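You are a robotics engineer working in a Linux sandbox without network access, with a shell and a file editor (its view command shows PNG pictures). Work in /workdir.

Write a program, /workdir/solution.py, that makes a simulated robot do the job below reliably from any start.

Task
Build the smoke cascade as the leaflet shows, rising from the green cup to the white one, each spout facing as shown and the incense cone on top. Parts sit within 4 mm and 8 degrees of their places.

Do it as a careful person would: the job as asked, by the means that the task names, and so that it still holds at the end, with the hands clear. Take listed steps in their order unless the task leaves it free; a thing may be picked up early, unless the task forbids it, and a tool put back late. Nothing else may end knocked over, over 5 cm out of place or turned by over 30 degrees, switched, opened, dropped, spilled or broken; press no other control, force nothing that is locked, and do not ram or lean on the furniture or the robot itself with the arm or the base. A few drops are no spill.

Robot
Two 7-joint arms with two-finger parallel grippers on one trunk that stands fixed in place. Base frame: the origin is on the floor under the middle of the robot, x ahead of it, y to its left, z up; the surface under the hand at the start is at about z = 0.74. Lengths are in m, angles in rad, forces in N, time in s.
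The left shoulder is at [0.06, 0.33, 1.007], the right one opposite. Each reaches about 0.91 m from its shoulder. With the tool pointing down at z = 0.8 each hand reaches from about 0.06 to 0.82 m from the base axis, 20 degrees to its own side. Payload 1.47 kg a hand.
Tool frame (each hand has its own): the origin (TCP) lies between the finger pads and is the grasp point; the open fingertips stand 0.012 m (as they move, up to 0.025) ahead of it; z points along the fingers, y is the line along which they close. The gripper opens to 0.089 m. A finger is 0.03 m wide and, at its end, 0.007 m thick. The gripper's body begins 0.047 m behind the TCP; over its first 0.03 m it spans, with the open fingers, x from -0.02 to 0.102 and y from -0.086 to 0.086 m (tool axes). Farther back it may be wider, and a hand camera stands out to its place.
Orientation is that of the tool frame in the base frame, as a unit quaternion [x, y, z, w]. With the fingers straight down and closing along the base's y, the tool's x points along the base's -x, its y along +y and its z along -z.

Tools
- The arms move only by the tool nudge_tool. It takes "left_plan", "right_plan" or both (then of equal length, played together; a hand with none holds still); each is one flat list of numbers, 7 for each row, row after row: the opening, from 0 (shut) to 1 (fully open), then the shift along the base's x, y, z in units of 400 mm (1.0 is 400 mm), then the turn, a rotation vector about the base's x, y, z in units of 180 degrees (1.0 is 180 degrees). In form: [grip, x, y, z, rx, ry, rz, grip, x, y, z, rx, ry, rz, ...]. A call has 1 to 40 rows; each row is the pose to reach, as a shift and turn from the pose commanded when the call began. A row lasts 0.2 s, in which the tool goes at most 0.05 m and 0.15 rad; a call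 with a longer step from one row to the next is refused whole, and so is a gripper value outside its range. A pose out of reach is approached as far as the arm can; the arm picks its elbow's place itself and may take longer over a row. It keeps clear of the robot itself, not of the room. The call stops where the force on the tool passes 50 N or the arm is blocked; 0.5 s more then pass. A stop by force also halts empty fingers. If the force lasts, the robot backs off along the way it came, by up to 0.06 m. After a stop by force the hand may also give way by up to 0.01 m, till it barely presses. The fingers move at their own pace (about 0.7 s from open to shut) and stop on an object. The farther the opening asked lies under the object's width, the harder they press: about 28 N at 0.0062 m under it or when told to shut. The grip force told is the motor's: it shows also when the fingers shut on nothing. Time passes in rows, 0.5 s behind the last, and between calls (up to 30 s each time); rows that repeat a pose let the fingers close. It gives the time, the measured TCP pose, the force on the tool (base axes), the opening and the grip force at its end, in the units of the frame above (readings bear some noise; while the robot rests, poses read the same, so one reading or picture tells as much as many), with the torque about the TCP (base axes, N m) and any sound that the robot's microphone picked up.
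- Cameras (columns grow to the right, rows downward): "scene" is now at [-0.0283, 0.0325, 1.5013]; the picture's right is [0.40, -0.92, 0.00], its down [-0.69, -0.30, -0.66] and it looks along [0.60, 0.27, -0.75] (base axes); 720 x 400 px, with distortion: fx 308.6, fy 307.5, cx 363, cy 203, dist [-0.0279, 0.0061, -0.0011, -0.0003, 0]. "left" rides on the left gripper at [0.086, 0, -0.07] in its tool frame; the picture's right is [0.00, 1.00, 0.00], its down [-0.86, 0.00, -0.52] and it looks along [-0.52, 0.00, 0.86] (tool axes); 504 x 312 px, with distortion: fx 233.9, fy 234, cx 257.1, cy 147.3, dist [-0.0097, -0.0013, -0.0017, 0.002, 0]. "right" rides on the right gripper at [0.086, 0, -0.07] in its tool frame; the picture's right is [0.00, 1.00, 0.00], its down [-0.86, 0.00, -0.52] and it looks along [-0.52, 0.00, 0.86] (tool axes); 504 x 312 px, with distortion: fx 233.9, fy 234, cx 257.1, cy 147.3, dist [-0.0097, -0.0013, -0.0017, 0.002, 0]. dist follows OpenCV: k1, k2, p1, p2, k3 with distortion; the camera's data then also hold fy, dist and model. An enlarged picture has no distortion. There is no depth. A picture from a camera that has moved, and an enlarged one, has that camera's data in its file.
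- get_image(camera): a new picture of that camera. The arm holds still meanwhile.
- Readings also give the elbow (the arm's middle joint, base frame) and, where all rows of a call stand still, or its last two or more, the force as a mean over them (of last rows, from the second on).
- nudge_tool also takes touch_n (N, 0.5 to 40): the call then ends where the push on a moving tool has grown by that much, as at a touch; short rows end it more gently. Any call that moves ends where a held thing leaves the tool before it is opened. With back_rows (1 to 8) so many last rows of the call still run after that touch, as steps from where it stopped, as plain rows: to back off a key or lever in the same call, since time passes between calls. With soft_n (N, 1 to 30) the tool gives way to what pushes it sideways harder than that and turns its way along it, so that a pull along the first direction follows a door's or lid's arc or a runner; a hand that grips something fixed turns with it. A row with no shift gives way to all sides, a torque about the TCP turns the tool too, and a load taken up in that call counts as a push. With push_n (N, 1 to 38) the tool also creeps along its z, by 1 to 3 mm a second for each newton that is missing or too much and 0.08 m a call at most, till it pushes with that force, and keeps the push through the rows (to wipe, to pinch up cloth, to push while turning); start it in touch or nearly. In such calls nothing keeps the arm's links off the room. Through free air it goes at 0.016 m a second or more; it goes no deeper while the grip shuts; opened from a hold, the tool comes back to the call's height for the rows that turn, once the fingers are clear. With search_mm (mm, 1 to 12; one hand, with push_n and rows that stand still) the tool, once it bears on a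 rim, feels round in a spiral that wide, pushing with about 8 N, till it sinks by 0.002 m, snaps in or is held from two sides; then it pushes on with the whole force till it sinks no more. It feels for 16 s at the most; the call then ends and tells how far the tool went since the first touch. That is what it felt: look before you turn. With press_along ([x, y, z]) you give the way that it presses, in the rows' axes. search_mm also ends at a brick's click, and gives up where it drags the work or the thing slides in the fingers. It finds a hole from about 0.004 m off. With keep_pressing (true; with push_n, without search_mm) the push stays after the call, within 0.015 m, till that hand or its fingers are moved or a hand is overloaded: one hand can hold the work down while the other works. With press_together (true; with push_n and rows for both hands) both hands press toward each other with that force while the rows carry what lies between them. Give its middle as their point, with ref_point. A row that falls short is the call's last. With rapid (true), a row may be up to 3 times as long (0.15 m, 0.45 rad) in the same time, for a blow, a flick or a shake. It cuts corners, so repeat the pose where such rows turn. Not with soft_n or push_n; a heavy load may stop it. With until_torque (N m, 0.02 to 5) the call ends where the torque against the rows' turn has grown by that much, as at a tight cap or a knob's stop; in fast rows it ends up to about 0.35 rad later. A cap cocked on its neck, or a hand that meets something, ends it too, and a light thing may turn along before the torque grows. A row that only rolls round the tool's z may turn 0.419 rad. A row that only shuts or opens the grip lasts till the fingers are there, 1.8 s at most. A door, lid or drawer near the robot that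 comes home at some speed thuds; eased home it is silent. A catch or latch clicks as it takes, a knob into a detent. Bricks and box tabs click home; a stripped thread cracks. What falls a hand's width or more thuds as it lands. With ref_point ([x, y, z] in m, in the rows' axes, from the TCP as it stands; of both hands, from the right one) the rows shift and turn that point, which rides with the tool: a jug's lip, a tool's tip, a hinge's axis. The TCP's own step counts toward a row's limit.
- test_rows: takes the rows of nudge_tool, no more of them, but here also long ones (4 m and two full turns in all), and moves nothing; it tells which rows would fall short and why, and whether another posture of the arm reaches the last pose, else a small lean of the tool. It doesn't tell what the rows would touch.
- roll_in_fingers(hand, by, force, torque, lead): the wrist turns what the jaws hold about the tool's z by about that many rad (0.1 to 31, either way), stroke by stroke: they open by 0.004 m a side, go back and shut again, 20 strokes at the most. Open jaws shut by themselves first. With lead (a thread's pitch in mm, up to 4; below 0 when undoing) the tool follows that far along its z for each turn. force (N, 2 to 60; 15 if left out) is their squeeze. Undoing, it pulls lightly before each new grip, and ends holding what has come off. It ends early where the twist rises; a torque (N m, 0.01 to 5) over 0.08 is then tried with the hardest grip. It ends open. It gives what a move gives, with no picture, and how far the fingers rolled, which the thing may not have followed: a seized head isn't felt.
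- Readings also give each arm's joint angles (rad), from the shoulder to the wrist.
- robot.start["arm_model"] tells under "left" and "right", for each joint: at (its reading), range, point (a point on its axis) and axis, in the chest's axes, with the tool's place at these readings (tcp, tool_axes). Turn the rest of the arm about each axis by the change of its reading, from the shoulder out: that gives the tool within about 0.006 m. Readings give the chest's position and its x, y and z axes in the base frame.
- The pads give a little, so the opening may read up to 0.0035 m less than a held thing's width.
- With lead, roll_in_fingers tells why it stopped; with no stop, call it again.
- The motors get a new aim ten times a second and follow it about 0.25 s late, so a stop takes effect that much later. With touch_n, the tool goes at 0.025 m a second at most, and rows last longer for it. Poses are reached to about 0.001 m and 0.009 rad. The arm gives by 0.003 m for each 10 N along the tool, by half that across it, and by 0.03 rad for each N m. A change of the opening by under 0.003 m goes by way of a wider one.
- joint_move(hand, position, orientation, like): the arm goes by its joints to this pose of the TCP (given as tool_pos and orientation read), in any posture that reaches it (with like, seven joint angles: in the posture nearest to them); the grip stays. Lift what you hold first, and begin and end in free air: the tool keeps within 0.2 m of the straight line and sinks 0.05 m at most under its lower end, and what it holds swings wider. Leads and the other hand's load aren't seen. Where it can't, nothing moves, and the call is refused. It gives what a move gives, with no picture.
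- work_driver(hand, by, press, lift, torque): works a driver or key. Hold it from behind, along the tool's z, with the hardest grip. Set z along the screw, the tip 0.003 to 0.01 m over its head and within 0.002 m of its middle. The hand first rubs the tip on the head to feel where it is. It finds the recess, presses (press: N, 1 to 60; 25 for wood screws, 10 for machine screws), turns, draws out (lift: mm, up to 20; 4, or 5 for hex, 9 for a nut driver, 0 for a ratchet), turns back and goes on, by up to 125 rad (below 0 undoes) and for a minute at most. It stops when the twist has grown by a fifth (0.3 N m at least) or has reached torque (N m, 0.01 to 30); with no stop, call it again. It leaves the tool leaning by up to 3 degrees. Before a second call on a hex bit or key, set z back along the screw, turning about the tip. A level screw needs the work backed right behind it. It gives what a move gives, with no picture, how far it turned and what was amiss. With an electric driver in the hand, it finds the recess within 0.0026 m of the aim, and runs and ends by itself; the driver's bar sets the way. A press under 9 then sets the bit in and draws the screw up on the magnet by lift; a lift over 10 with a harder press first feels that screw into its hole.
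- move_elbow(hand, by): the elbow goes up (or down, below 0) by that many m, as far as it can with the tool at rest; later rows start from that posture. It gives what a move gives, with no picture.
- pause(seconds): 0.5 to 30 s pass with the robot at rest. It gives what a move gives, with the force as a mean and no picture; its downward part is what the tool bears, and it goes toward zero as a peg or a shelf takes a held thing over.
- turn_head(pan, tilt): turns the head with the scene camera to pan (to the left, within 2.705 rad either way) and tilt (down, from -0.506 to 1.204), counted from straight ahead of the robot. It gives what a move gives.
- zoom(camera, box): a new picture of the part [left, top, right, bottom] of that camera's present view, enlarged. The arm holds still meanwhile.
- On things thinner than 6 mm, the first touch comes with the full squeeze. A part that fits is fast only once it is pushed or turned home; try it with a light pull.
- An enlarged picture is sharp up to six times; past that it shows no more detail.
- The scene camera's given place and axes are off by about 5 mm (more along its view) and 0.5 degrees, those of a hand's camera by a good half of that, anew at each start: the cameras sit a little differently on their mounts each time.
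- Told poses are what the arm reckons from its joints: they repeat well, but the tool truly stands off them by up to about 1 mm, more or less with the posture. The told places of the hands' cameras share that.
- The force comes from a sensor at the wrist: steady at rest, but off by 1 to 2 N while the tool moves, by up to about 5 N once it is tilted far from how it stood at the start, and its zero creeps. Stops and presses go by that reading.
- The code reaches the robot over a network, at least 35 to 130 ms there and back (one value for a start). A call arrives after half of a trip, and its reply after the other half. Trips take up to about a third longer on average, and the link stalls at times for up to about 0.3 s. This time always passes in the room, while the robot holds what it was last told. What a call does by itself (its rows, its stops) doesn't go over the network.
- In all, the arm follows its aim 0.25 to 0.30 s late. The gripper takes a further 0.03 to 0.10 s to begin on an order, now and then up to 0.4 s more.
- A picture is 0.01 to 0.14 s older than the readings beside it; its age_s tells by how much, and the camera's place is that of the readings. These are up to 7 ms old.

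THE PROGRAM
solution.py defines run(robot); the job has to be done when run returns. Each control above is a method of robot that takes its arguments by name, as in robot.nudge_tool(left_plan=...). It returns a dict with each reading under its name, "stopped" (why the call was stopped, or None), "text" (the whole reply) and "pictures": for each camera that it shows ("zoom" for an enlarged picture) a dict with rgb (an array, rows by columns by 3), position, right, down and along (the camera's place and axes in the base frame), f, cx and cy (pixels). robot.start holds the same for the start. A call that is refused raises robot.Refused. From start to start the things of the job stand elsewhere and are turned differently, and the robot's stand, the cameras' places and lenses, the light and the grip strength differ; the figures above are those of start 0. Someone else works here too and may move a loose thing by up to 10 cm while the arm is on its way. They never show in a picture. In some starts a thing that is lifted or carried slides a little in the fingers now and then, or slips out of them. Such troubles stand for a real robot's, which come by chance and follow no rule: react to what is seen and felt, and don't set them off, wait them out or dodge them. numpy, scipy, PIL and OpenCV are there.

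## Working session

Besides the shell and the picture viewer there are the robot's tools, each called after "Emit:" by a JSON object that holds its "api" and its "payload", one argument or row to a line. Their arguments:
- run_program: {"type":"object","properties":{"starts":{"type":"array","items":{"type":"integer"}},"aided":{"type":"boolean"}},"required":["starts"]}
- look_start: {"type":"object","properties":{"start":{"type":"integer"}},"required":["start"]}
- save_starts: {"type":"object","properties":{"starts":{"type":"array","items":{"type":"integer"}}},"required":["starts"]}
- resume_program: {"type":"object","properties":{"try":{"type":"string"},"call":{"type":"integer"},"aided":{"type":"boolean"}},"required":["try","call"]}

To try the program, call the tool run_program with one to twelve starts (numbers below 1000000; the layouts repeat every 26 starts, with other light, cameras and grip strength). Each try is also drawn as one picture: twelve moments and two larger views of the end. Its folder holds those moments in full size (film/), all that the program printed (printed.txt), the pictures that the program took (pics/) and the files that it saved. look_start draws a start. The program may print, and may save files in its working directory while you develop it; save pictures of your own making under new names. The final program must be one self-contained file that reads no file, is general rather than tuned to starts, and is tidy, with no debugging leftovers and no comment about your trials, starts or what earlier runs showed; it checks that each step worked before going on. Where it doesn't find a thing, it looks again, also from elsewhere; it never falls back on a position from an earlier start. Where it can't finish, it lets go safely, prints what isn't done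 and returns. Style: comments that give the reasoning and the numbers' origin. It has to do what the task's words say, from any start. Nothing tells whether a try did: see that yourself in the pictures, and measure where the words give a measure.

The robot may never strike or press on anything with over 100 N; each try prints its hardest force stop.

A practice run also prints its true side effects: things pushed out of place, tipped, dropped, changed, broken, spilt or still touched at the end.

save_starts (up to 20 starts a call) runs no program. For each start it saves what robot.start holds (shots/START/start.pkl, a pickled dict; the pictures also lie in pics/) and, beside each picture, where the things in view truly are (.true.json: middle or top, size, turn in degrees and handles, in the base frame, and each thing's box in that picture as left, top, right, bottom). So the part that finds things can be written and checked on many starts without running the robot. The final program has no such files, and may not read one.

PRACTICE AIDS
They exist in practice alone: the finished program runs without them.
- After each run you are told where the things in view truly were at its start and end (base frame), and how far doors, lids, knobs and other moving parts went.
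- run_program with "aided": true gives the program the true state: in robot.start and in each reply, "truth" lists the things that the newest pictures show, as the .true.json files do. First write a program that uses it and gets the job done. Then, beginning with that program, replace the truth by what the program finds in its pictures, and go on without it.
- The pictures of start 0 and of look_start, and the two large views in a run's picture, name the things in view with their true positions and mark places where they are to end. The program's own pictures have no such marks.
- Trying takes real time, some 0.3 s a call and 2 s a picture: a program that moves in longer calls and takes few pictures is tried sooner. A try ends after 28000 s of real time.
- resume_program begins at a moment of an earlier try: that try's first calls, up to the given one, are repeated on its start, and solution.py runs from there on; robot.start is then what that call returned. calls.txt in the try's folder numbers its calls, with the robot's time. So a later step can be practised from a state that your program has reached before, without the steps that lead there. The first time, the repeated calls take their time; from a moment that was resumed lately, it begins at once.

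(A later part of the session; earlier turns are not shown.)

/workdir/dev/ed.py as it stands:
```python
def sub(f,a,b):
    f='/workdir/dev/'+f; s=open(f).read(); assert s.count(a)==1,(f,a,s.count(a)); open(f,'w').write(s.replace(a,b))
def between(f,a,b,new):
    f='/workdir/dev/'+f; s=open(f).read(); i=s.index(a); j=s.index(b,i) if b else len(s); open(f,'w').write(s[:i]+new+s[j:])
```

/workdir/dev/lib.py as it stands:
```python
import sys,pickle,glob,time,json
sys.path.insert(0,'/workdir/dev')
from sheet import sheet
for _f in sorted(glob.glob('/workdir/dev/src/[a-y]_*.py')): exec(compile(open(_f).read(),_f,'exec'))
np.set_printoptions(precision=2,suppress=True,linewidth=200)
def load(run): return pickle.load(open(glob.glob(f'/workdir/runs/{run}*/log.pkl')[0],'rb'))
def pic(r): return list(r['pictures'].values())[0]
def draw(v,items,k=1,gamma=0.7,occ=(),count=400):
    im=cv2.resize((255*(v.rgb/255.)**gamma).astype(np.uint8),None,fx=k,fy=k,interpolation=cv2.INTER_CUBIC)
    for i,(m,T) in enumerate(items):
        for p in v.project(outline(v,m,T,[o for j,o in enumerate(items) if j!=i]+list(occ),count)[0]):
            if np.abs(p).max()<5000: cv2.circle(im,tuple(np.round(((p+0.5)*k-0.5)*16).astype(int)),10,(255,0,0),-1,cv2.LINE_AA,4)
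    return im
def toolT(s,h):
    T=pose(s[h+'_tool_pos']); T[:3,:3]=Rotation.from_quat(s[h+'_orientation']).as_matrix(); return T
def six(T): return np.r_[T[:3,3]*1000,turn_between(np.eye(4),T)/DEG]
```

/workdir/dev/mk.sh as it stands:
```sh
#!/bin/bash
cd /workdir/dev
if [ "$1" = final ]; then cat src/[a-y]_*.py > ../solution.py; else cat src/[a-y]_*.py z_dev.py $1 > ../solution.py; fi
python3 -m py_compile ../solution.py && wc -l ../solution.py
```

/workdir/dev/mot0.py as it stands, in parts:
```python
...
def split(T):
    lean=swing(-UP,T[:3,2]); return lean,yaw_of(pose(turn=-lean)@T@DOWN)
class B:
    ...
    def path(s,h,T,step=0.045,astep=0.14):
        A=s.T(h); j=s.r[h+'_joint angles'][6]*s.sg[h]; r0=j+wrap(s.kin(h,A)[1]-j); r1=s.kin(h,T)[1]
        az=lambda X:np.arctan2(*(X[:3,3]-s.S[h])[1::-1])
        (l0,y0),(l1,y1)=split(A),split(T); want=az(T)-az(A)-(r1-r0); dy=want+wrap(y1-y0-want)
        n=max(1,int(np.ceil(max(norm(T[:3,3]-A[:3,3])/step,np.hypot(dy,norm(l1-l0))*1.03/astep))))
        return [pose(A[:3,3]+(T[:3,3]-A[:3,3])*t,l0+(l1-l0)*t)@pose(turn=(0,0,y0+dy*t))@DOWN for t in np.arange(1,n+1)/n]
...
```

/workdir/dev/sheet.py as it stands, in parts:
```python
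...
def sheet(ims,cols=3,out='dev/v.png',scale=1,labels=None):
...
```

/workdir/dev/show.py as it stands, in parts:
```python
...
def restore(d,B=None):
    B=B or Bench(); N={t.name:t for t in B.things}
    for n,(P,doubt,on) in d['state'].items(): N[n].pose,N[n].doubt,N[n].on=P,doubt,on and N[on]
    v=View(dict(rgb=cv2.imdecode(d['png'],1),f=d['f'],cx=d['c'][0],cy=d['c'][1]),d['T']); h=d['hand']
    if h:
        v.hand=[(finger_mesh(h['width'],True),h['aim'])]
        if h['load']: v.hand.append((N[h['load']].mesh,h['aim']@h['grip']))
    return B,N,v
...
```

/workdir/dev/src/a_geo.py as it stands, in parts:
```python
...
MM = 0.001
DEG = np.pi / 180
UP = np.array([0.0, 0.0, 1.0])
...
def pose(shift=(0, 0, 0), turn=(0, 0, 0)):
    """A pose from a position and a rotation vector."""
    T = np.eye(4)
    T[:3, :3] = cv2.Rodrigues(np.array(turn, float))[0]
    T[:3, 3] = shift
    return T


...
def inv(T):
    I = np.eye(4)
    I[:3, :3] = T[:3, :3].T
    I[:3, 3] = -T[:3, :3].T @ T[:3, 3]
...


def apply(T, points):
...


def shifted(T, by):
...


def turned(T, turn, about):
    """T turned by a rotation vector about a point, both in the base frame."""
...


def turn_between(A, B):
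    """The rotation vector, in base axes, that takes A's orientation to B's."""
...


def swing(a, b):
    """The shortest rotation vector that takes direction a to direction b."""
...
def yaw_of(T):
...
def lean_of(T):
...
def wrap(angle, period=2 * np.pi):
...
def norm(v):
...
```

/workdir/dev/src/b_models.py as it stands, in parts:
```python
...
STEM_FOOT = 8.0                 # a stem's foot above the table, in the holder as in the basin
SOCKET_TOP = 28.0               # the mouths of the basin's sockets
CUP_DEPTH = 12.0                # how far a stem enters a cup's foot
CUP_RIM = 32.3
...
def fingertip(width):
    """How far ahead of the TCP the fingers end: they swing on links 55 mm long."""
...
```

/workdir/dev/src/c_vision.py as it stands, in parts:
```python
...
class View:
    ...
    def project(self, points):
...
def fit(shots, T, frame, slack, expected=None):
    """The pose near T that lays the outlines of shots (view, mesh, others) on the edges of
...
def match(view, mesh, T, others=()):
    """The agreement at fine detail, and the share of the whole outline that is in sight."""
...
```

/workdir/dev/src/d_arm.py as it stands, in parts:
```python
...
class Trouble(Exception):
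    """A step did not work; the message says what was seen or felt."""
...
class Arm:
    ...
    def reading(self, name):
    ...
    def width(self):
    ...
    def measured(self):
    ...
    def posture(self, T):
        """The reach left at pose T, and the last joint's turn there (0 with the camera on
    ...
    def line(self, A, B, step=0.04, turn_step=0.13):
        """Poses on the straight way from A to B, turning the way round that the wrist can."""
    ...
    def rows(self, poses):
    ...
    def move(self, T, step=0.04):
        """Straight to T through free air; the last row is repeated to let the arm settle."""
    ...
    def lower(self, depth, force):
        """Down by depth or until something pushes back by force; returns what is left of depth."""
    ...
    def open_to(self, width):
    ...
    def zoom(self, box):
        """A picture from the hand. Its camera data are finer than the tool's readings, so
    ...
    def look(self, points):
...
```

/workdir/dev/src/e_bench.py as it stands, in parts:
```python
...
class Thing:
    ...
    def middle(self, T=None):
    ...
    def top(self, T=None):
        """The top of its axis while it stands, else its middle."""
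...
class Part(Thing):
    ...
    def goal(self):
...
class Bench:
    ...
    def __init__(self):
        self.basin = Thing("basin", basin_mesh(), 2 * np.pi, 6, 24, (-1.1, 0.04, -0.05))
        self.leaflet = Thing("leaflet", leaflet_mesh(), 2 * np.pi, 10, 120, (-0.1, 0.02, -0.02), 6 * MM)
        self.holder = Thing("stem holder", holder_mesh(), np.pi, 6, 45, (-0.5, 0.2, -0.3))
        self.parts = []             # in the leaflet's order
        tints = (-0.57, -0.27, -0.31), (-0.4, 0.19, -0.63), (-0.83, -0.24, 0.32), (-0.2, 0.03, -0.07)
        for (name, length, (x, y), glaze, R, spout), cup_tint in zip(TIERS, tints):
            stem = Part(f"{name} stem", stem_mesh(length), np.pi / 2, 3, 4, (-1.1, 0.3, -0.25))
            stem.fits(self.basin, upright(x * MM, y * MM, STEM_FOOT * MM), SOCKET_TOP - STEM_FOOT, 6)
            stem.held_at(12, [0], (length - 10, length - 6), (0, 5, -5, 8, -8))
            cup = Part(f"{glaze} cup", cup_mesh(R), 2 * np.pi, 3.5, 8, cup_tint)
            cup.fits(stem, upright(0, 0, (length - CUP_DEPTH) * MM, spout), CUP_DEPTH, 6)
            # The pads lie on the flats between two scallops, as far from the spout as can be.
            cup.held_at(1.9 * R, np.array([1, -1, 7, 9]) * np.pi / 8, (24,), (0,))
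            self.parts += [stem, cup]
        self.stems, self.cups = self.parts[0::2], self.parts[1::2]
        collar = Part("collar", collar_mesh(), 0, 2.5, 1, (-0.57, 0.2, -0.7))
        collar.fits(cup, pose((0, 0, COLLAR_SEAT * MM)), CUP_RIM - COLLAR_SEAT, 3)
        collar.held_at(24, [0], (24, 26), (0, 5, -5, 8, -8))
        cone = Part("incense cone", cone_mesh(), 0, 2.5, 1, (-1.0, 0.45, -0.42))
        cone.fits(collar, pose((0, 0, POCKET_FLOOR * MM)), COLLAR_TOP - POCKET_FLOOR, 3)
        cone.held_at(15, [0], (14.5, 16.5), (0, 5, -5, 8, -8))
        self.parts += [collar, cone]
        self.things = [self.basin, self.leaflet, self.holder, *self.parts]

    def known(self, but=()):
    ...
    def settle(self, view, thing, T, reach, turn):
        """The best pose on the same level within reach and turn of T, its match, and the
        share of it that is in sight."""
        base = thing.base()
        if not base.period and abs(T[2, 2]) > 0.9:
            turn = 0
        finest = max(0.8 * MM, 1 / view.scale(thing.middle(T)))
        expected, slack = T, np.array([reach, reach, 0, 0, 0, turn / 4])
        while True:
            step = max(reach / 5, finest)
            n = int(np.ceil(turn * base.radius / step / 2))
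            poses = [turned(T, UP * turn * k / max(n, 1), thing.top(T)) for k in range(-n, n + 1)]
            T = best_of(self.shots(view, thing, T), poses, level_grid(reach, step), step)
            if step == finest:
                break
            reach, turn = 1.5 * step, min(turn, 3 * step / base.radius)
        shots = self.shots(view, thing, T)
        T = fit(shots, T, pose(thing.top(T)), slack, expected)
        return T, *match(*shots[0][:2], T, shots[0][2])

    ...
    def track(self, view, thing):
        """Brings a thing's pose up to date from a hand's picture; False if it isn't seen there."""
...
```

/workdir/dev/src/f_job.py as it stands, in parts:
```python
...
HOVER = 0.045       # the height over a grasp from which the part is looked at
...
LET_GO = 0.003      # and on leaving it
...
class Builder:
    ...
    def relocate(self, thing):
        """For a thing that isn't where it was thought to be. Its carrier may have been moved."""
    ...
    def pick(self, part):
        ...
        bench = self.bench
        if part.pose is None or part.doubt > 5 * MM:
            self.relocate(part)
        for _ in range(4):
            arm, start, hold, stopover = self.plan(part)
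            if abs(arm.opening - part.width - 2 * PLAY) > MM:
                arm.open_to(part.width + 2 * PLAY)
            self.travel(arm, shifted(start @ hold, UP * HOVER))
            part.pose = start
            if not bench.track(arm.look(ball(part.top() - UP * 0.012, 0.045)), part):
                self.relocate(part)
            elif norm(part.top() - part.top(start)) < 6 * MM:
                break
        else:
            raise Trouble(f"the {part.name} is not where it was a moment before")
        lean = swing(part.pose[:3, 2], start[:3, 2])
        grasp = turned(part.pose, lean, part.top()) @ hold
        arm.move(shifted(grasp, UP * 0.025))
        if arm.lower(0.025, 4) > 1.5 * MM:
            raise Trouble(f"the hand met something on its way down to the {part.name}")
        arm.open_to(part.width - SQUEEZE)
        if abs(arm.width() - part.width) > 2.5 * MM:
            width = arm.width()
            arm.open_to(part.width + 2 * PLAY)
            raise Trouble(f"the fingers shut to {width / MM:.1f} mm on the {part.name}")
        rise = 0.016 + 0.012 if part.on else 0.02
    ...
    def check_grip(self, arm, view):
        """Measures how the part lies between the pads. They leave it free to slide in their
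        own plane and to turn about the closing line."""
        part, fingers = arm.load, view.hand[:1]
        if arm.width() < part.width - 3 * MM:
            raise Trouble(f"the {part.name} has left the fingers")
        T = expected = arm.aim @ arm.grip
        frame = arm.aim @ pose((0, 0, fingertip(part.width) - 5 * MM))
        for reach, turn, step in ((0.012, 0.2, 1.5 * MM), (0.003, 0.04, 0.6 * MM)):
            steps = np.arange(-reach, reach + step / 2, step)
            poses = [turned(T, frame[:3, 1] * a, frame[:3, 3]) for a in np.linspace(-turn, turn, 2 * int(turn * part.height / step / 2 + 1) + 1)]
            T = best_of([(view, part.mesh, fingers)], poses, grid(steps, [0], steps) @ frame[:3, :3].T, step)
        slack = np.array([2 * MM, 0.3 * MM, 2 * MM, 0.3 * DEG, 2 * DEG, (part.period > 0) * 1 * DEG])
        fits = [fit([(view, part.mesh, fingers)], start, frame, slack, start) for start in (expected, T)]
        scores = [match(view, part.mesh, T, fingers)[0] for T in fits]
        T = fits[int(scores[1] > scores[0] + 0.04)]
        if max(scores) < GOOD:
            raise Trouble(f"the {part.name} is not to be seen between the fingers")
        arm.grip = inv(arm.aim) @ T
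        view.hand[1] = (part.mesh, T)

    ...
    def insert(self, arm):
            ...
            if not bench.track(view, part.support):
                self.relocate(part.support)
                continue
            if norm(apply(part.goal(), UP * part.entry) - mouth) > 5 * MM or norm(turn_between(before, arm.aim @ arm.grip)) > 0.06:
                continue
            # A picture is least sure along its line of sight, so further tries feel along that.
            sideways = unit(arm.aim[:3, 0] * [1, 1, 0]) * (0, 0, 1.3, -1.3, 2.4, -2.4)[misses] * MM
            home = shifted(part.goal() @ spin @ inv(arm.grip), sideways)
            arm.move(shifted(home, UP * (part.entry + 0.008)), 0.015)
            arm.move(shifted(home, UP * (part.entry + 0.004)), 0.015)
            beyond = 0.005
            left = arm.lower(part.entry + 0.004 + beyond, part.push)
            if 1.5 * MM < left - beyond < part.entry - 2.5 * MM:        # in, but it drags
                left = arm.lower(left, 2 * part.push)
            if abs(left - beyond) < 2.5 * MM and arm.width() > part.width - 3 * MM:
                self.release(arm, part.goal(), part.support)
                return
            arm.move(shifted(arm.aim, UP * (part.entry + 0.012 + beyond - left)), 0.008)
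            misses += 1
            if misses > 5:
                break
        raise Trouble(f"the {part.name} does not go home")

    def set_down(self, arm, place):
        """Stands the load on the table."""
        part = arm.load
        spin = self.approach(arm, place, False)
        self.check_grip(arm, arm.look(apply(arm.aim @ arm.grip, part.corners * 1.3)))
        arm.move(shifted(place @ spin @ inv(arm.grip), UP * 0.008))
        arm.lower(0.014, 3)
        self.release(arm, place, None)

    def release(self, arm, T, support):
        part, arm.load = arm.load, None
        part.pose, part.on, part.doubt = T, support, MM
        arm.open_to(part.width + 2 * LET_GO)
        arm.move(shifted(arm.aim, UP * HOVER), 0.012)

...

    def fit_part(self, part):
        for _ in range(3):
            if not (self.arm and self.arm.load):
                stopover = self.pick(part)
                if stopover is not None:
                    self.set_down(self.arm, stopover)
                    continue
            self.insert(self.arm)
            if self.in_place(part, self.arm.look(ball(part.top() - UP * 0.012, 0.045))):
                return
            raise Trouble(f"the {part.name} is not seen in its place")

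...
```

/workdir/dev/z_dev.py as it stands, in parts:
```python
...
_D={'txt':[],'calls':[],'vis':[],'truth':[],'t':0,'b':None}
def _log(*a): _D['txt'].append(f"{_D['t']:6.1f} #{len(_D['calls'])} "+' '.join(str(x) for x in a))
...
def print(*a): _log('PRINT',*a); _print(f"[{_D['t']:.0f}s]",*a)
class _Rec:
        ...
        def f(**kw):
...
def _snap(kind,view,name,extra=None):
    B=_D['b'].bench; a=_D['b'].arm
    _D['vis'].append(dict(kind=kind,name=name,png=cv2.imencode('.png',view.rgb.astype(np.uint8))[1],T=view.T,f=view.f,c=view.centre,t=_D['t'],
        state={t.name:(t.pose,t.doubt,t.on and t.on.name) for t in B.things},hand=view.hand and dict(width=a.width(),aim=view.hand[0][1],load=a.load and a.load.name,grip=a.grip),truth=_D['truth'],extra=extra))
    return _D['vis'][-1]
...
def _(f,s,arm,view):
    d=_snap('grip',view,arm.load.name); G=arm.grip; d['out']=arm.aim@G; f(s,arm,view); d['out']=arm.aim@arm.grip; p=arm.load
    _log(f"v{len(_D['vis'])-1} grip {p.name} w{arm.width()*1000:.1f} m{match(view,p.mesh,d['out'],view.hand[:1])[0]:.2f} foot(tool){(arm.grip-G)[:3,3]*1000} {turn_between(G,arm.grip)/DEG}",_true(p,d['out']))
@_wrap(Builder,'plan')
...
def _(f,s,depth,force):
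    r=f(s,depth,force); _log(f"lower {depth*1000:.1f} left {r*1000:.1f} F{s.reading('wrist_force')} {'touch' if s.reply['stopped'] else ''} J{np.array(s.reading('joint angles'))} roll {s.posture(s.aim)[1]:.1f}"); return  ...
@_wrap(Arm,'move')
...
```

View /workdir/dev/v.png

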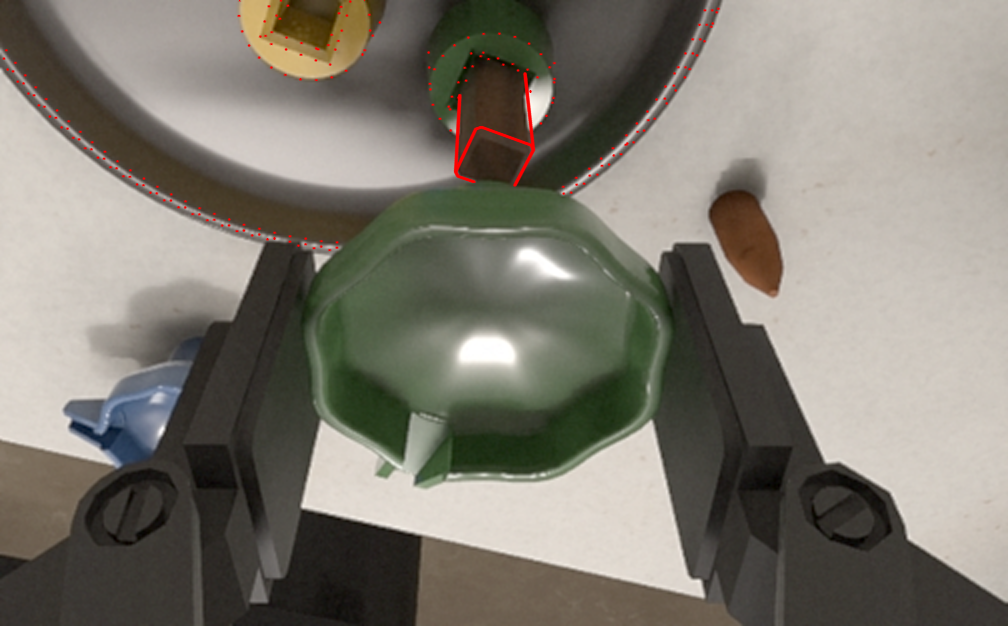

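```bash
cd /workdir/dev; cat > x1.py <<'E'
def _run(robot):
    a=Arm(robot.robot,'right'); a.robot=robot; r=robot.pause(seconds=0.5); a.reply=r; a.opening=0.0551-0.005
    a.zoom([0,0,504,312])
    H=np.array([[0.931672, 0.363293, 0.002465, 0.561373], [0.363293, -0.931675, 0.000664, 0.065187], [0.002537, 0.000277, -0.999997, 0.825067], [0.0, 0.0, 0.0, 1.0]])
    def go(T):
        a.reply=robot.nudge_tool(**a.rows(a.line(a.aim,T,0.01)+[T])); a.aim=T
        F=np.array(a.reading('wrist_force')); 
        _log((H[:3,:3].T@(T-H)[:3,3])*1000,'at',H[:3,:3].T@(a.measured()-H)[:3,3]*1000,'F',H[:3,:3].T@F,'M',H[:3,:3].T@a.reading('ft_torque')*100,a.width(),[(x['centre'],x['tilt']) for x in _D['truth'] if 'green' in x['name']]); return F
    for off in ((0,0),(0,1.3),(1.3,0)):
        _log('offset',off); O=shifted(H,H[:3,:2]@off*MM)
        go(shifted(O,UP*0.015)); 
        for z in (12,11,10,9,8,6,4,2,1,0,-1,-2,-3,-4,-5,-6):
            if go(shifted(O,UP*z*MM))[2]>6: break
        go(a.aim); go(shifted(O,UP*0.015)); a.zoom([0,0,504,312])
E
./mk.sh x1.py
```

```text
1406 ../solution.py
```

Emit:
{"api": "resume_program", "payload": {
  "try": "013_start26",
  "call": 62,
  "aided": true
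}}

```text
start 26: the program ran to its end; ended at 156 s after 56 calls; force stops 0; side effects: cascade green is still touched; picture: runs/014_start26/film.png
truly, at the start (base frame, m): black basin middle [0.582, 0.11, 0.753], turned -92.0 degrees; shortest stem middle [0.599, 0.296, 0.773], turned -105.0 degrees; green spouted cup middle [0.565, -0.131, 0.756], turned 117.0 degrees; short stem middle [0.623, 0.385, 0.785], turned -105.0 degrees; yellow spouted cup middle [0.446, 0.295, 0.756], turned -80.0 degrees; long stem middle [0.587, 0.252, 0.797], turned -105.0 degrees; blue spouted cup middle [0.419, 0.118, 0.756], turned 107.0 degrees; longest stem middle [0.611, 0.341, 0.809], turned -105.0 degrees; white spouted cup middle [0.497, 0.437, 0.756], turned -11.0 degrees; brass cone collar middle [0.772, -0.237, 0.753], turned 175.0 degrees; incense cone middle [0.539, -0.019, 0.758], turned 172.0 degrees; stem holder middle [0.605, 0.319, 0.752], turned -105.0 degrees; leaflet middle [0.8, 0.086, 0.873], turned -86.0 degrees
truly, at the end (base frame, m): black basin middle [0.582, 0.109, 0.753], turned -92.0 degrees; shortest stem middle [0.562, 0.066, 0.773], turned -92.0 degrees; green spouted cup middle [0.558, 0.066, 0.817], turned 178.0 degrees; short stem middle [0.623, 0.385, 0.785], turned -105.0 degrees; yellow spouted cup middle [0.446, 0.295, 0.756], turned -80.0 degrees; long stem middle [0.587, 0.252, 0.797], turned -105.0 degrees; blue spouted cup middle [0.419, 0.118, 0.756], turned 107.0 degrees; longest stem middle [0.611, 0.341, 0.809], turned -105.0 degrees; white spouted cup middle [0.497, 0.437, 0.756], turned -11.0 degrees; brass cone collar middle [0.772, -0.237, 0.753], turned 175.0 degrees; incense cone middle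 [0.539, -0.019, 0.758], turned 172.0 degrees; leaflet middle [0.8, 0.086, 0.873], turned -86.0 degrees; stem holder middle [0.605, 0.319, 0.752], turned -105.0 degrees
```

```bash
cd /workdir; cut -c8-150 runs/014_start26/dev.txt | sed 's/  */ /g'
```

```text
#2 offset (0, 0)
#3 [ 0. 0. -15.] at [ 0.5 -0.3 -15. ] F [-0.1 0.2 0.3] M [3.2 0.2 1. ] 0.0556 [([0.557, 0.066, 0.817], 0)]
#4 [ 0. 0. -12.] at [ 0.5 -0.1 -12.6] F [-0. 0.1 0.3] M [1.9 0.7 1. ] 0.0556 [([0.557, 0.066, 0.814], 0)]
#5 [ 0. 0. -11.] at [ 0.4 -0. -11.2] F [0.1 0.2 0.3] M [ 3. -2.1 0. ] 0.0556 [([0.557, 0.066, 0.813], 0)]
#6 [ 0. 0. -10.] at [ 0.5 0. -10. ] F [-0.1 0.3 0.3] M [5. 0.9 1. ] 0.0556 [([0.557, 0.066, 0.812], 0)]
#7 [ 0. 0. -9.] at [ 0.4 -0. -9.9] F [0. 0.2 0.1] M [ 4.5 -0.4 0. ] 0.0556 [([0.557, 0.066, 0.812], 0)]
#8 [ 0. 0. -8.] at [ 0.5 -0.2 -9.3] F [-0.3 0.1 -1.1] M [ 1.7 -1.5 1. ] 0.0556 [([0.557, 0.066, 0.811], 0)]
#9 [ 0. 0. -6.] at [ 0.5 0.2 -6.3] F [0.2 0.1 0.5] M [ 1.4 -3.7 2. ] 0.0556 [([0.557, 0.066, 0.808], 0)]
#10 [ 0. 0. -4.] at [ 0.6 0.2 -3.9] F [ 0.2 -0.2 0.1] M [-2.1 -3. 2. ] 0.0556 [([0.557, 0.066, 0.806], 0)]
#11 [ 0. 0. -2.] at [ 0.7 0.1 -2.7] F [-0.2 0.1 0.2] M [ 2.2 -0.2 1. ] 0.0556 [([0.557, 0.066, 0.804], 0)]
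#12 [ 0. 0. -1.] at [ 0.6 0.2 -1.3] F [-0.2 0.2 -0.1] M [3.2 0.2 1. ] 0.0556 [([0.557, 0.066, 0.803], 0)]
#13 [0. 0. 0.] at [ 0.7 -0. -1.1] F [-0.3 -0. -1.7] M [ 1.5 -3.7 1. ] 0.0556 [([0.557, 0.066, 0.803], 0)]
#14 [-0. -0. 1.] at [ 0.7 -0.2 -0.9] F [-0.6 -0.1 -3.9] M [-1.5 -7. 1. ] 0.0556 [([0.557, 0.066, 0.803], 0)]
#15 [-0. -0. 2.] at [ 0.6 -0.4 -0.8] F [-0.9 -0. -3.8] M [ 3.3 -3. 2. ] 0.0556 [([0.557, 0.066, 0.803], 0)]
#16 [-0. -0. 3.] at [ 0.8 -0.5 -0.9] F [-1.1 0. -5.5] M [-2.1 -8.3 2. ] 0.0556 [([0.557, 0.067, 0.803], 0)]
#17 [-0. -0. 4.] at [ 1. -0.3 -0.8] F [-1.2 -0. -6.6] M [ 3.3 -8.4 2. ] 0.0556 [([0.557, 0.067, 0.803], 0)]
#18 [-0. -0. 4.] at [ 1. -0.3 -0.8] F [-1.2 -0. -6.7] M [ 2.3 -8.7 1. ] 0.0556 [([0.557, 0.067, 0.803], 0)]
#19 [ 0. 0. -15.] at [ 0.5 0.2 -15. ] F [ 0.3 -0.1 0.2] M [-0.4 -4.5 2. ] 0.0556 [([0.557, 0.066, 0.817], 0)]
#20 offset (0, 1.3)
#21 [ 0. 1.3 -15. ] at [ -0.3 0.8 -15.8] F [0. 0.2 0.3] M [ 3.5 -0.8 2. ] 0.0556 [([0.557, 0.065, 0.817], 0)]
#22 [ 0. 1.3 -12. ] at [ -0.2 1.3 -12.6] F [0.3 0. 0.3] M [ 1.2 -6. 2. ] 0.0556 [([0.557, 0.064, 0.814], 0)]
#23 [ 0. 1.3 -11. ] at [ -0.1 1.2 -11.5] F [0.3 0.1 0.3] M [ 1.2 -6. 1. ] 0.0556 [([0.557, 0.064, 0.813], 0)]
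#24 [ 0. 1.3 -10. ] at [ -0.2 1.4 -10.2] F [-0. 0.1 0.2] M [ 2.2 -0.2 2. ] 0.0556 [([0.557, 0.064, 0.812], 0)]
#25 [ 0. 1.3 -9. ] at [-0.1 1.1 -9.9] F [ 0.2 0.2 -1.5] M [ 9.6 -2.7 2. ] 0.0556 [([0.557, 0.065, 0.812], 1)]
#26 [ 0. 1.3 -8. ] at [-0.2 1.2 -9.6] F [-0.3 -0.4 -2.4] M [ 1.3 -0.6 1. ] 0.0556 [([0.557, 0.065, 0.811], 1)]
#27 [ 0. 1.3 -6. ] at [-0.3 1.2 -5.9] F [0.4 0.1 0.6] M [ 0.7 -7.2 2. ] 0.0556 [([0.557, 0.065, 0.808], 0)]
#28 [ 0. 1.3 -4. ] at [-0. 1. -3.9] F [ 0.2 0.2 -0.3] M [ 2. -2.4 2. ] 0.0556 [([0.557, 0.065, 0.806], 0)]
#29 [ 0. 1.3 -2. ] at [-0. 1. -1.8] F [-0. 0.1 0.4] M [0.9 0.4 1. ] 0.0556 [([0.557, 0.065, 0.804], 0)]
#30 [ 0. 1.3 -1. ] at [-0. 1. -1.7] F [ 0. -0.1 0.5] M [-1.5 -1.7 2. ] 0.0556 [([0.557, 0.065, 0.803], 0)]
#31 [-0. 1.3 -0. ] at [-0. 0.8 -1.3] F [-0.3 -0.3 -1.4] M [3.2 0.2 1. ] 0.0556 [([0.557, 0.065, 0.803], 1)]
#32 [-0. 1.3 1. ] at [ 0.4 0.3 -1.2] F [-0.3 -0.5 -3.6] M [ 1.6 -6.9 2. ] 0.0556 [([0.557, 0.065, 0.803], 1)]
#33 [-0. 1.3 2. ] at [ 0.4 0.5 -1.2] F [-0.5 -0.6 -4.1] M [ 2.2 -5.6 1. ] 0.0556 [([0.557, 0.065, 0.803], 1)]
#34 [-0. 1.3 3. ] at [ 0.4 0.5 -1.1] F [-0.9 -0.6 -5.1] M [ 2.5 -6.5 1. ] 0.0556 [([0.557, 0.065, 0.803], 1)]
#35 [-0. 1.3 4. ] at [ 0.6 0.4 -1.1] F [-1.4 -0.5 -6.7] M [-0. -5.4 1. ] 0.0556 [([0.558, 0.066, 0.803], 1)]
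#36 [-0. 1.3 4. ] at [ 0.8 0.4 -1.1] F [-1.2 -0.5 -6.4] M [ 2. -7.8 1. ] 0.0556 [([0.558, 0.066, 0.803], 1)]
#37 [ 0. 1.3 -15. ] at [ -0.2 1.6 -14.8] F [0.2 0.4 0. ] M [ 4.6 -3.6 3. ] 0.0556 [([0.557, 0.064, 0.817], 1)]
#38 offset (1.3, 0)
#39 [ 1.3 0. -15. ] at [ 1.3 0. -15.9] F [-0.1 0.6 0.5] M [8.5 0.1 1. ] 0.0556 [([0.559, 0.066, 0.818], 1)]
#40 [ 1.3 0. -12. ] at [ 1.4 -0.2 -12.5] F [0. 0.2 0.4] M [ 3.5 -0.8 2. ] 0.0556 [([0.558, 0.066, 0.814], 1)]
#41 [ 1.3 0. -11. ] at [ 1.3 -0.1 -11.3] F [0.3 0.1 0.4] M [ 2.7 -4.3 1. ] 0.0556 [([0.558, 0.066, 0.813], 1)]
#42 [ 1.3 0. -10. ] at [ 1. -0.2 -10.4] F [-0.2 0.2 -0. ] M [ 4.4 -0.4 2. ] 0.0556 [([0.558, 0.066, 0.812], 1)]
#43 [ 1.3 0. -9. ] at [ 1.3 -0.5 -9.8] F [-0.1 0.2 -0.4] M [ 5.5 -3.2 2. ] 0.0556 [([0.558, 0.066, 0.811], 1)]
#44 [ 1.3 0. -8. ] at [ 1.1 -0.3 -8.3] F [-0.2 -0.2 0.1] M [-1.7 1.5 2. ] 0.0556 [([0.558, 0.066, 0.81], 1)]
#45 [ 1.3 0. -6. ] at [ 1. -0.4 -6.2] F [-0.2 0. 0.4] M [0.9 0.4 1. ] 0.0556 [([0.558, 0.066, 0.808], 1)]
#46 [ 1.3 0. -4. ] at [ 1. -0.3 -4.1] F [ 0.1 -0.1 0.1] M [-0.8 -3.5 2. ] 0.0556 [([0.558, 0.066, 0.806], 1)]
#47 [ 1.3 0. -2. ] at [ 1.1 -0.3 -3. ] F [0.3 0. 0.4] M [ 0.7 -7.2 2. ] 0.0556 [([0.558, 0.066, 0.805], 1)]
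#48 [ 1.3 0. -1. ] at [ 1.2 -0.4 -1.6] F [-0.2 0. 0.1] M [ 2. -2.4 1. ] 0.0556 [([0.558, 0.066, 0.803], 1)]
#49 [ 1.3 -0. 0. ] at [ 1.3 -0.5 -1.4] F [-0.6 -0.2 -1.9] M [-0.2 -2.2 2. ] 0.0556 [([0.558, 0.067, 0.803], 1)]
#50 [ 1.3 -0. 1. ] at [ 1.1 -0.7 -1.2] F [-1.1 0.2 -3.7] M [ 4. -4.9 1. ] 0.0556 [([0.558, 0.067, 0.803], 1)]
#51 [ 1.3 -0. 2. ] at [ 1.1 -0.8 -1.1] F [-0.9 0.1 -3.5] M [ 2.7 -9.7 1. ] 0.0556 [([0.558, 0.067, 0.803], 1)]
#52 [ 1.3 -0. 3. ] at [ 1.1 -1.2 -1. ] F [-1.5 0.5 -5.3] M [ 2.5 -6.5 2. ] 0.0556 [([0.558, 0.067, 0.803], 1)]
#53 [ 1.3 -0. 4. ] at [ 1.3 -1. -0.9] F [-1.4 -0. -6.2] M [ 4.2 -8. 2. ] 0.0556 [([0.558, 0.067, 0.803], 1)]
#54 [ 1.3 -0. 4. ] at [ 1.3 -1. -0.9] F [-1.2 0.2 -6.5] M [ 6.1 -7.3 1. ] 0.0556 [([0.558, 0.067, 0.803], 1)]
#55 [ 1.3 0. -15. ] at [ 0.8 -0.2 -15.4] F [0.1 0.3 0.6] M [ 2.4 -3.4 1. ] 0.0556 [([0.558, 0.066, 0.817], 2)]
#56 real 63
```

```bash
cd /workdir/dev; cat > q.py <<'E'
from show import *
V=load('013')['vis']
d=V[12]; B,N,v=restore(d); s=N['shortest stem']; G=d['hand']['grip']; aim=d['hand']['aim']; print(six(G),v.f)
frame=aim@pose((0,0,fingertip(0.012)-5*MM))
ims=[]
for sl in ([2*MM,0.3*MM,0.01*MM,0.3*DEG,0.01*DEG,DEG],[2*MM,0.3*MM,1*MM,0.3*DEG,0.01*DEG,DEG],[2*MM,0.3*MM,2*MM,0.3*DEG,2*DEG,DEG]):
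    T=fit([(v,s.mesh,v.hand[:1])],aim@G,frame,np.array(sl)); print((inv(aim)@T-G)[:3,3]*1000,turn_between(G,inv(aim)@T)/DEG,match(v,s.mesh,T,v.hand[:1]))
    im=draw(v,[(s.mesh,T)],4,occ=v.hand[:1],count=90,gamma=0.5); c=(v.project(s.middle(T))*4).astype(int); ims.append(im[max(c[1]-300,0):c[1]+380,c[0]-220:c[0]+220])
cv2.imwrite('v.png',np.hstack(ims)[...,::-1])
E
python3 q.py
```

```text
[   0.      0.     58.42   -0.   -180.     -0.  ] 508.5
[-0.33 -0.26 -0.  ] [0.68 0.   0.21] (np.float32(0.7411266), np.float64(0.8375))
[ 0.92 -0.31 -1.23] [0.85 0.   0.2 ] (np.float32(0.738945), np.float64(0.83))
[ 0.93 -0.31 -1.23] [0.85 0.02 0.2 ] (np.float32(0.7386906), np.float64(0.83))
```

View /workdir/dev/v.png

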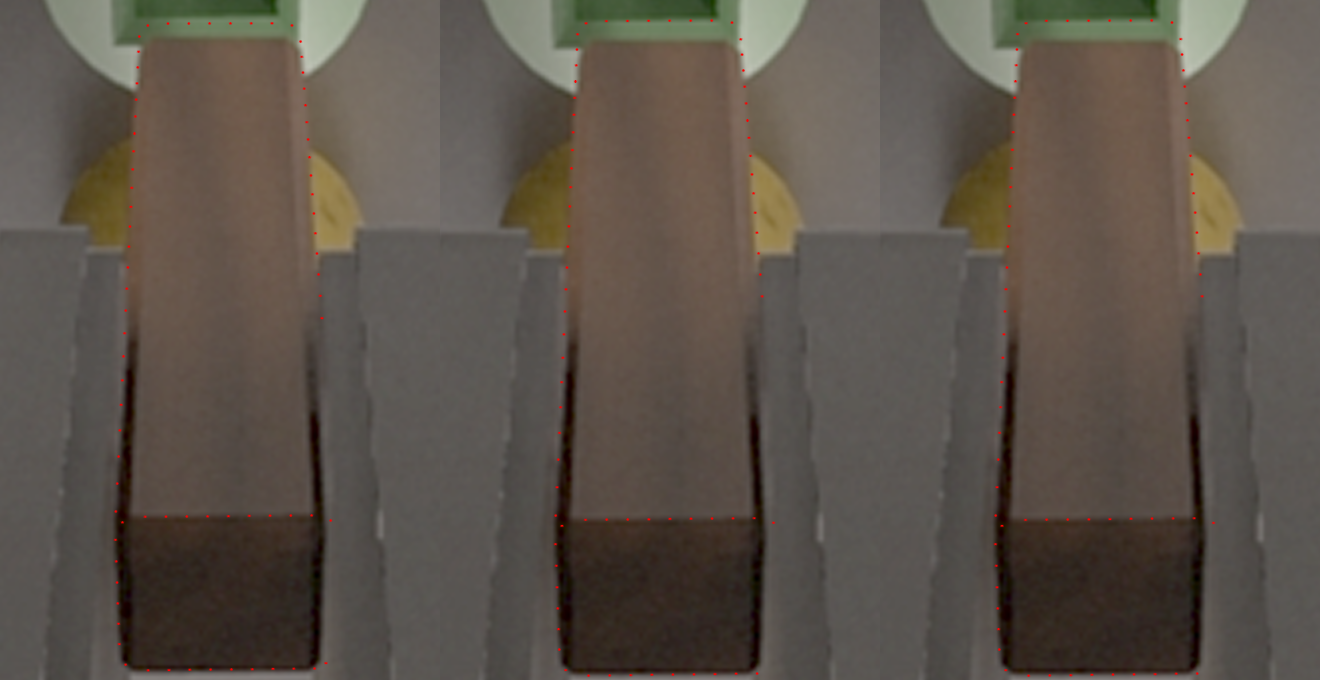

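```bash
cd /workdir; for r in 008 009 010 011; do echo $r $(ls runs/${r}_start1/pics/*.png | wc -l); done; cd dev; cat sheet.py | head -20; cat > q.py <<'E'
from lib import *
import os
fs=[f for r in ('009','010','011') for f in sorted(glob.glob(f'/workdir/runs/{r}_start1/pics/*.png'))]
fs=fs[::max(1,len(fs)//60)]
ims=[cv2.resize(cv2.imread(f)[...,::-1],(168,104),interpolation=cv2.INTER_AREA) for f in fs]
sheet(ims,9,'/workdir/dev/v.png',labels=[f.split('/')[3][:3]+' '+os.path.basename(f)[:3] for f in fs])
E
python3 q.py
```

```text
008 16
009 58
010 19
011 9
import sys,pickle,numpy as np,cv2
from PIL import Image
def sheet(ims,cols=3,out='dev/v.png',scale=1,labels=None):
    H=max(i.shape[0] for i in ims); W=max(i.shape[1] for i in ims)
    rows=(len(ims)+cols-1)//cols
    S=np.zeros((rows*H,cols*W,3),np.uint8)
    for k,i in enumerate(ims):
        i=np.ascontiguousarray(i.copy())
        if i.ndim==2: i=np.dstack([i]*3)
        if labels: cv2.putText(i,str(labels[k]),(4,16),0,0.5,(255,0,0),1,cv2.LINE_AA)
        S[k//cols*H:k//cols*H+i.shape[0],k%cols*W:k%cols*W+i.shape[1]]=i
    if scale!=1: S=cv2.resize(S,None,fx=scale,fy=scale,interpolation=cv2.INTER_AREA if scale<1 else cv2.INTER_CUBIC)
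    Image.fromarray(S).save(out)
if __name__=='__main__':
    L=pickle.load(open(sys.argv[1]+'/log.pkl','rb'))
    idx=eval(sys.argv[2]) if len(sys.argv)>2 else range(len(L))
    sheet([list(L[i][1]['pictures'].values())[0]['rgb'] for i in idx],int(sys.argv[3]) if len(sys.argv)>3 else 3,labels=[f'{i} {L[i][0]}' for i in idx])
```

View /workdir/dev/v.png

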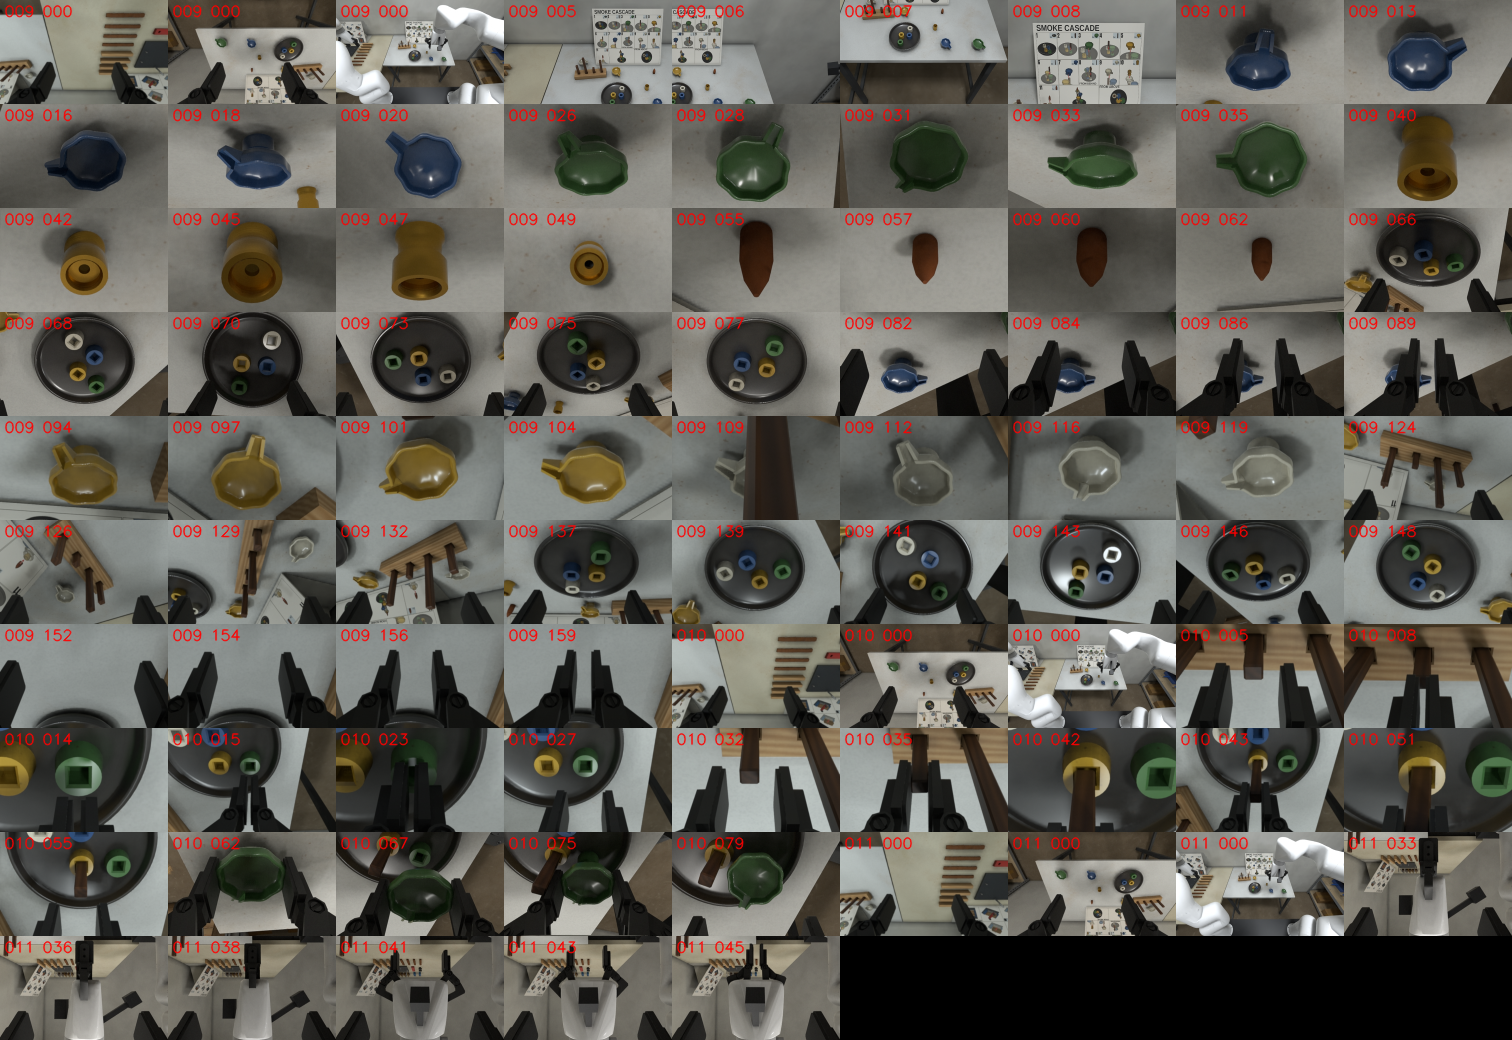

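```bash
cd /workdir/dev; python3 - <<'E'
from ed import *
sub('src/b_models.py','CUP_DEPTH = 12.0','CUP_DEPTH = 11.0')
f='src/e_bench.py'
sub(f,'SOCKET_TOP - STEM_FOOT, 6)','SOCKET_TOP - STEM_FOOT, 5)')
sub(f,'spout), CUP_DEPTH, 6)','spout), CUP_DEPTH, 4)')
f='src/f_job.py'
between(f,'        slack = np.array([2 * MM, 0.3 * MM, 2 * MM','        scores = [match','''        spin = (part.period > 0) * DEG
        firm = np.array([0.5 * MM, 0.1 * MM, 0.05 * MM, 0.1 * DEG, 0.05 * DEG, spin / 2])
        loose = np.array([MM, 0.1 * MM, MM, 0.1 * DEG, DEG, spin / 2])
        fits = [fit([(view, part.mesh, fingers)], start, frame, slack) for start, slack in ((expected, firm), (T, loose))]
''')
between(f,'            arm.move(shifted(home, UP * (part.entry + 0.008)), 0.015)','        raise Trouble(f"the {part.name} does not go home")','''            arm.move(shifted(home, UP * (part.entry + 0.008)), 0.015)
            arm.move(shifted(home, UP * (part.entry + 0.004)), 0.015)
            beyond = 0.003
            left = arm.lower(part.entry + 0.004 + beyond, part.push) - beyond
            if 1.5 * MM < left < part.entry - MM:        # past the rim, but it drags
                left = arm.lower(left + beyond, 2 * part.push) - beyond
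            if left < 2 * MM and self.seated(arm):
                self.release(arm, part.goal() @ spin)
                return
            arm.move(shifted(arm.aim, UP * (home[2, 3] + part.entry + 0.01 - arm.aim[2, 3])), 0.008)
            misses += 1
            if misses > 5:
                break
''')
sub(f,'''    def set_down(self''','''    def seated(self, arm):
        """Whether the load, still held, stands straight and deep enough; a part that has
        given way between the pads lets the hand sink just as well."""
        part = arm.load
        arm.move(shifted(arm.aim, UP * (arm.measured()[2, 3] - arm.aim[2, 3])))
        grip = arm.grip
        view = arm.look(apply(arm.aim @ grip, part.corners * 1.3))
        view.hand = [(t.mesh, t.pose) for t in self.bench.known() if t is part.support] + view.hand
        self.check_grip(arm, view)
        off, arm.grip = inv(part.goal()) @ arm.aim @ arm.grip, grip
        return lean_of(off) < 5 * DEG and norm(off[:3, 3]) < 3 * MM

    def set_down(self''')
sub(f,'part, fingers = arm.load, view.hand[:1]','part, fingers = arm.load, view.hand[:-1]')
sub(f,'view.hand[1] = (part.mesh, T)','view.hand[-1] = (part.mesh, T)')
sub(f,'self.release(arm, place, None)','self.release(arm, place @ spin)')
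between(f,'    def release(','    def fit_part','''    def release(self, arm, T):
        part, arm.load = arm.load, None
        part.pose, part.doubt = T, MM
        arm.open_to(part.width + 2 * LET_GO)
        arm.move(shifted(arm.aim, UP * HOVER), 0.012)

    def in_place(self, part, view):
        """Whether the picture shows the part where it belongs, with some of the 4 mm and
        8 degrees that are allowed to spare."""
        bench = self.bench
        if not bench.track(view, part.support.base()):
            return False
        part.pose = part.goal()
        if not bench.track(view, part):
            return False
        off = inv(part.goal()) @ part.pose
        good = norm(off[:3, 3]) < 3 * MM and (not part.period or abs(wrap(yaw_of(off), part.period)) < 6 * DEG)
        if good:
            part.pose, part.on = part.goal(), part.support
        return good

''')
sub(f,'''        base = thing
        while base.on:
            base = base.on
        if base is not thing:
            self.relocate(base)
''','''        if thing.on:
            self.relocate(thing.base())
''')
sub(f,'''            part.pose = start
            if not''','''            part.pose = start
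            if not''')
sub(f,'''        lean = swing(part.pose[:3, 2], start[:3, 2])
        grasp = turned(part.pose, lean, part.top()) @ hold
''','''        grasp = part.pose @ hold
''')
sub('z_dev.py',"d['out'],view.hand[:1])","d['out'],view.hand[:-1])")
sub('z_dev.py',"hand=view.hand and dict(width=a.width(),aim=view.hand[0][1]","hand=view.hand and dict(width=a.width(),aim=a.aim")
sub('z_dev.py',''' J{np.array(s.reading('joint angles'))} roll {s.posture(s.aim)[1]:.1f}''',''' side{s.aim[:3,:2].T@(s.measured()-s.aim)[:3,3]*1000}''')
E
./mk.sh
```

```text
1409 ../solution.py
```

Emit:
{"api": "run_program", "payload": {
  "starts": [26,27],
  "aided": true
}}

```text
start 26: the program ran to its end; ended at 478 s after 348 calls; force stops 0; side effects: none; picture: runs/015_start26/film.png
truly, at the start (base frame, m): black basin middle [0.582, 0.11, 0.753], turned -92.0 degrees; shortest stem middle [0.599, 0.296, 0.773], turned -105.0 degrees; green spouted cup middle [0.565, -0.131, 0.756], turned 117.0 degrees; short stem middle [0.623, 0.385, 0.785], turned -105.0 degrees; yellow spouted cup middle [0.446, 0.295, 0.756], turned -80.0 degrees; long stem middle [0.587, 0.252, 0.797], turned -105.0 degrees; blue spouted cup middle [0.419, 0.118, 0.756], turned 107.0 degrees; longest stem middle [0.611, 0.341, 0.809], turned -105.0 degrees; white spouted cup middle [0.497, 0.437, 0.756], turned -11.0 degrees; brass cone collar middle [0.772, -0.237, 0.753], turned 175.0 degrees; incense cone middle [0.539, -0.019, 0.758], turned 172.0 degrees; stem holder middle [0.605, 0.319, 0.752], turned -105.0 degrees; leaflet middle [0.8, 0.086, 0.873], turned -86.0 degrees
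truly, at the end (base frame, m): black basin middle [0.582, 0.11, 0.753], turned -92.0 degrees; shortest stem middle [0.562, 0.066, 0.773], turned -92.0 degrees; green spouted cup middle [0.556, 0.066, 0.803], turned 178.0 degrees; short stem middle [0.564, 0.11, 0.785], turned -92.0 degrees; yellow spouted cup middle [0.564, 0.104, 0.827], turned -92.0 degrees; long stem middle [0.608, 0.109, 0.797], turned 178.0 degrees; blue spouted cup middle [0.602, 0.109, 0.851], turned 178.0 degrees; longest stem middle [0.609, 0.153, 0.809], turned -92.0 degrees; white spouted cup middle [0.609, 0.147, 0.875], turned -92.0 degrees; brass cone collar middle [0.609, 0.152, 0.89], turned -159.0 degrees; incense cone middle [0.61, 0.152, 0.916], turned -169.0 degrees; leaflet middle [0.8, 0.086, 0.873], turned -86.0 degrees; stem holder middle [0.605, 0.319, 0.752], turned -105.0 degrees
[99s] Trying again: the shortest stem is not seen in its place.
[417s] Trying again: the incense cone is not seen in its place.
[436s] Trying again: the incense cone is not seen in its place.
[457s] Trying again: the incense cone is not seen in its place.
[478s] Trying again: the incense cone is not seen in its place.
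[478s] Not finished: the incense cone could not be fitted.

start 27: the program ran to its end; ended at 147 s after 111 calls; force stops 0; side effects: cascade stem1 is still touched; picture: runs/015_start27/film.png
truly, at the start (base frame, m): black basin middle [0.533, 0.076, 0.753], turned 177.0 degrees; shortest stem middle [0.689, 0.221, 0.773], turned -84.0 degrees; green spouted cup middle [0.474, -0.322, 0.756], turned -121.0 degrees; short stem middle [0.68, 0.312, 0.785], turned -84.0 degrees; yellow spouted cup middle [0.691, 0.082, 0.756], turned -146.0 degrees; long stem middle [0.693, 0.175, 0.797], turned -84.0 degrees; blue spouted cup middle [0.478, -0.15, 0.756], turned -138.0 degrees; longest stem middle [0.684, 0.267, 0.809], turned -84.0 degrees; white spouted cup middle [0.77, 0.301, 0.756], turned -88.0 degrees; brass cone collar middle [0.589, -0.097, 0.753], turned 38.0 degrees; incense cone middle [0.704, -0.149, 0.758], turned -106.0 degrees; raw paste bar middle [0.452, 0.845, 0.746], turned -90.0 degrees; raw paste bar middle [0.405, 0.845, 0.746], turned -90.0 degrees; raw paste bar middle [0.499, 0.845, 0.746], turned -90.0 degrees; raw paste bar middle [0.546, 0.845, 0.746], turned -90.0 degrees; wooden punch middle [0.595, 0.845, 0.756], turned -90.0 degrees
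truly, at the end (base frame, m): black basin middle [0.533, 0.076, 0.753], turned 177.0 degrees; shortest stem middle [0.49, 0.092, 0.827], turned -93.0 degrees; green spouted cup middle [0.474, -0.322, 0.756], turned -121.0 degrees; short stem middle [0.68, 0.312, 0.785], turned -84.0 degrees; yellow spouted cup middle [0.691, 0.082, 0.756], turned -146.0 degrees; long stem middle [0.693, 0.175, 0.797], turned -84.0 degrees; blue spouted cup middle [0.478, -0.15, 0.756], turned -138.0 degrees; longest stem middle [0.684, 0.267, 0.809], turned -84.0 degrees; white spouted cup middle [0.77, 0.301, 0.756], turned -88.0 degrees; brass cone collar middle [0.589, -0.097, 0.753], turned 38.0 degrees; incense cone middle [0.704, -0.149, 0.758], turned -106.0 degrees; stem holder middle [0.687, 0.244, 0.752], turned -84.0 degrees; leaflet middle [0.864, 0.015, 0.873], turned -90.0 degrees
[113s] Trying again: the shortest stem does not go home.
[145s] Trying again: the shortest stem can't be put in place as it is held.
[147s] Trying again: the shortest stem can't be put in place as it is held.
[147s] Trying again: the shortest stem can't be put in place as it is held.
[147s] Not finished: the shortest stem could not be fitted.
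```

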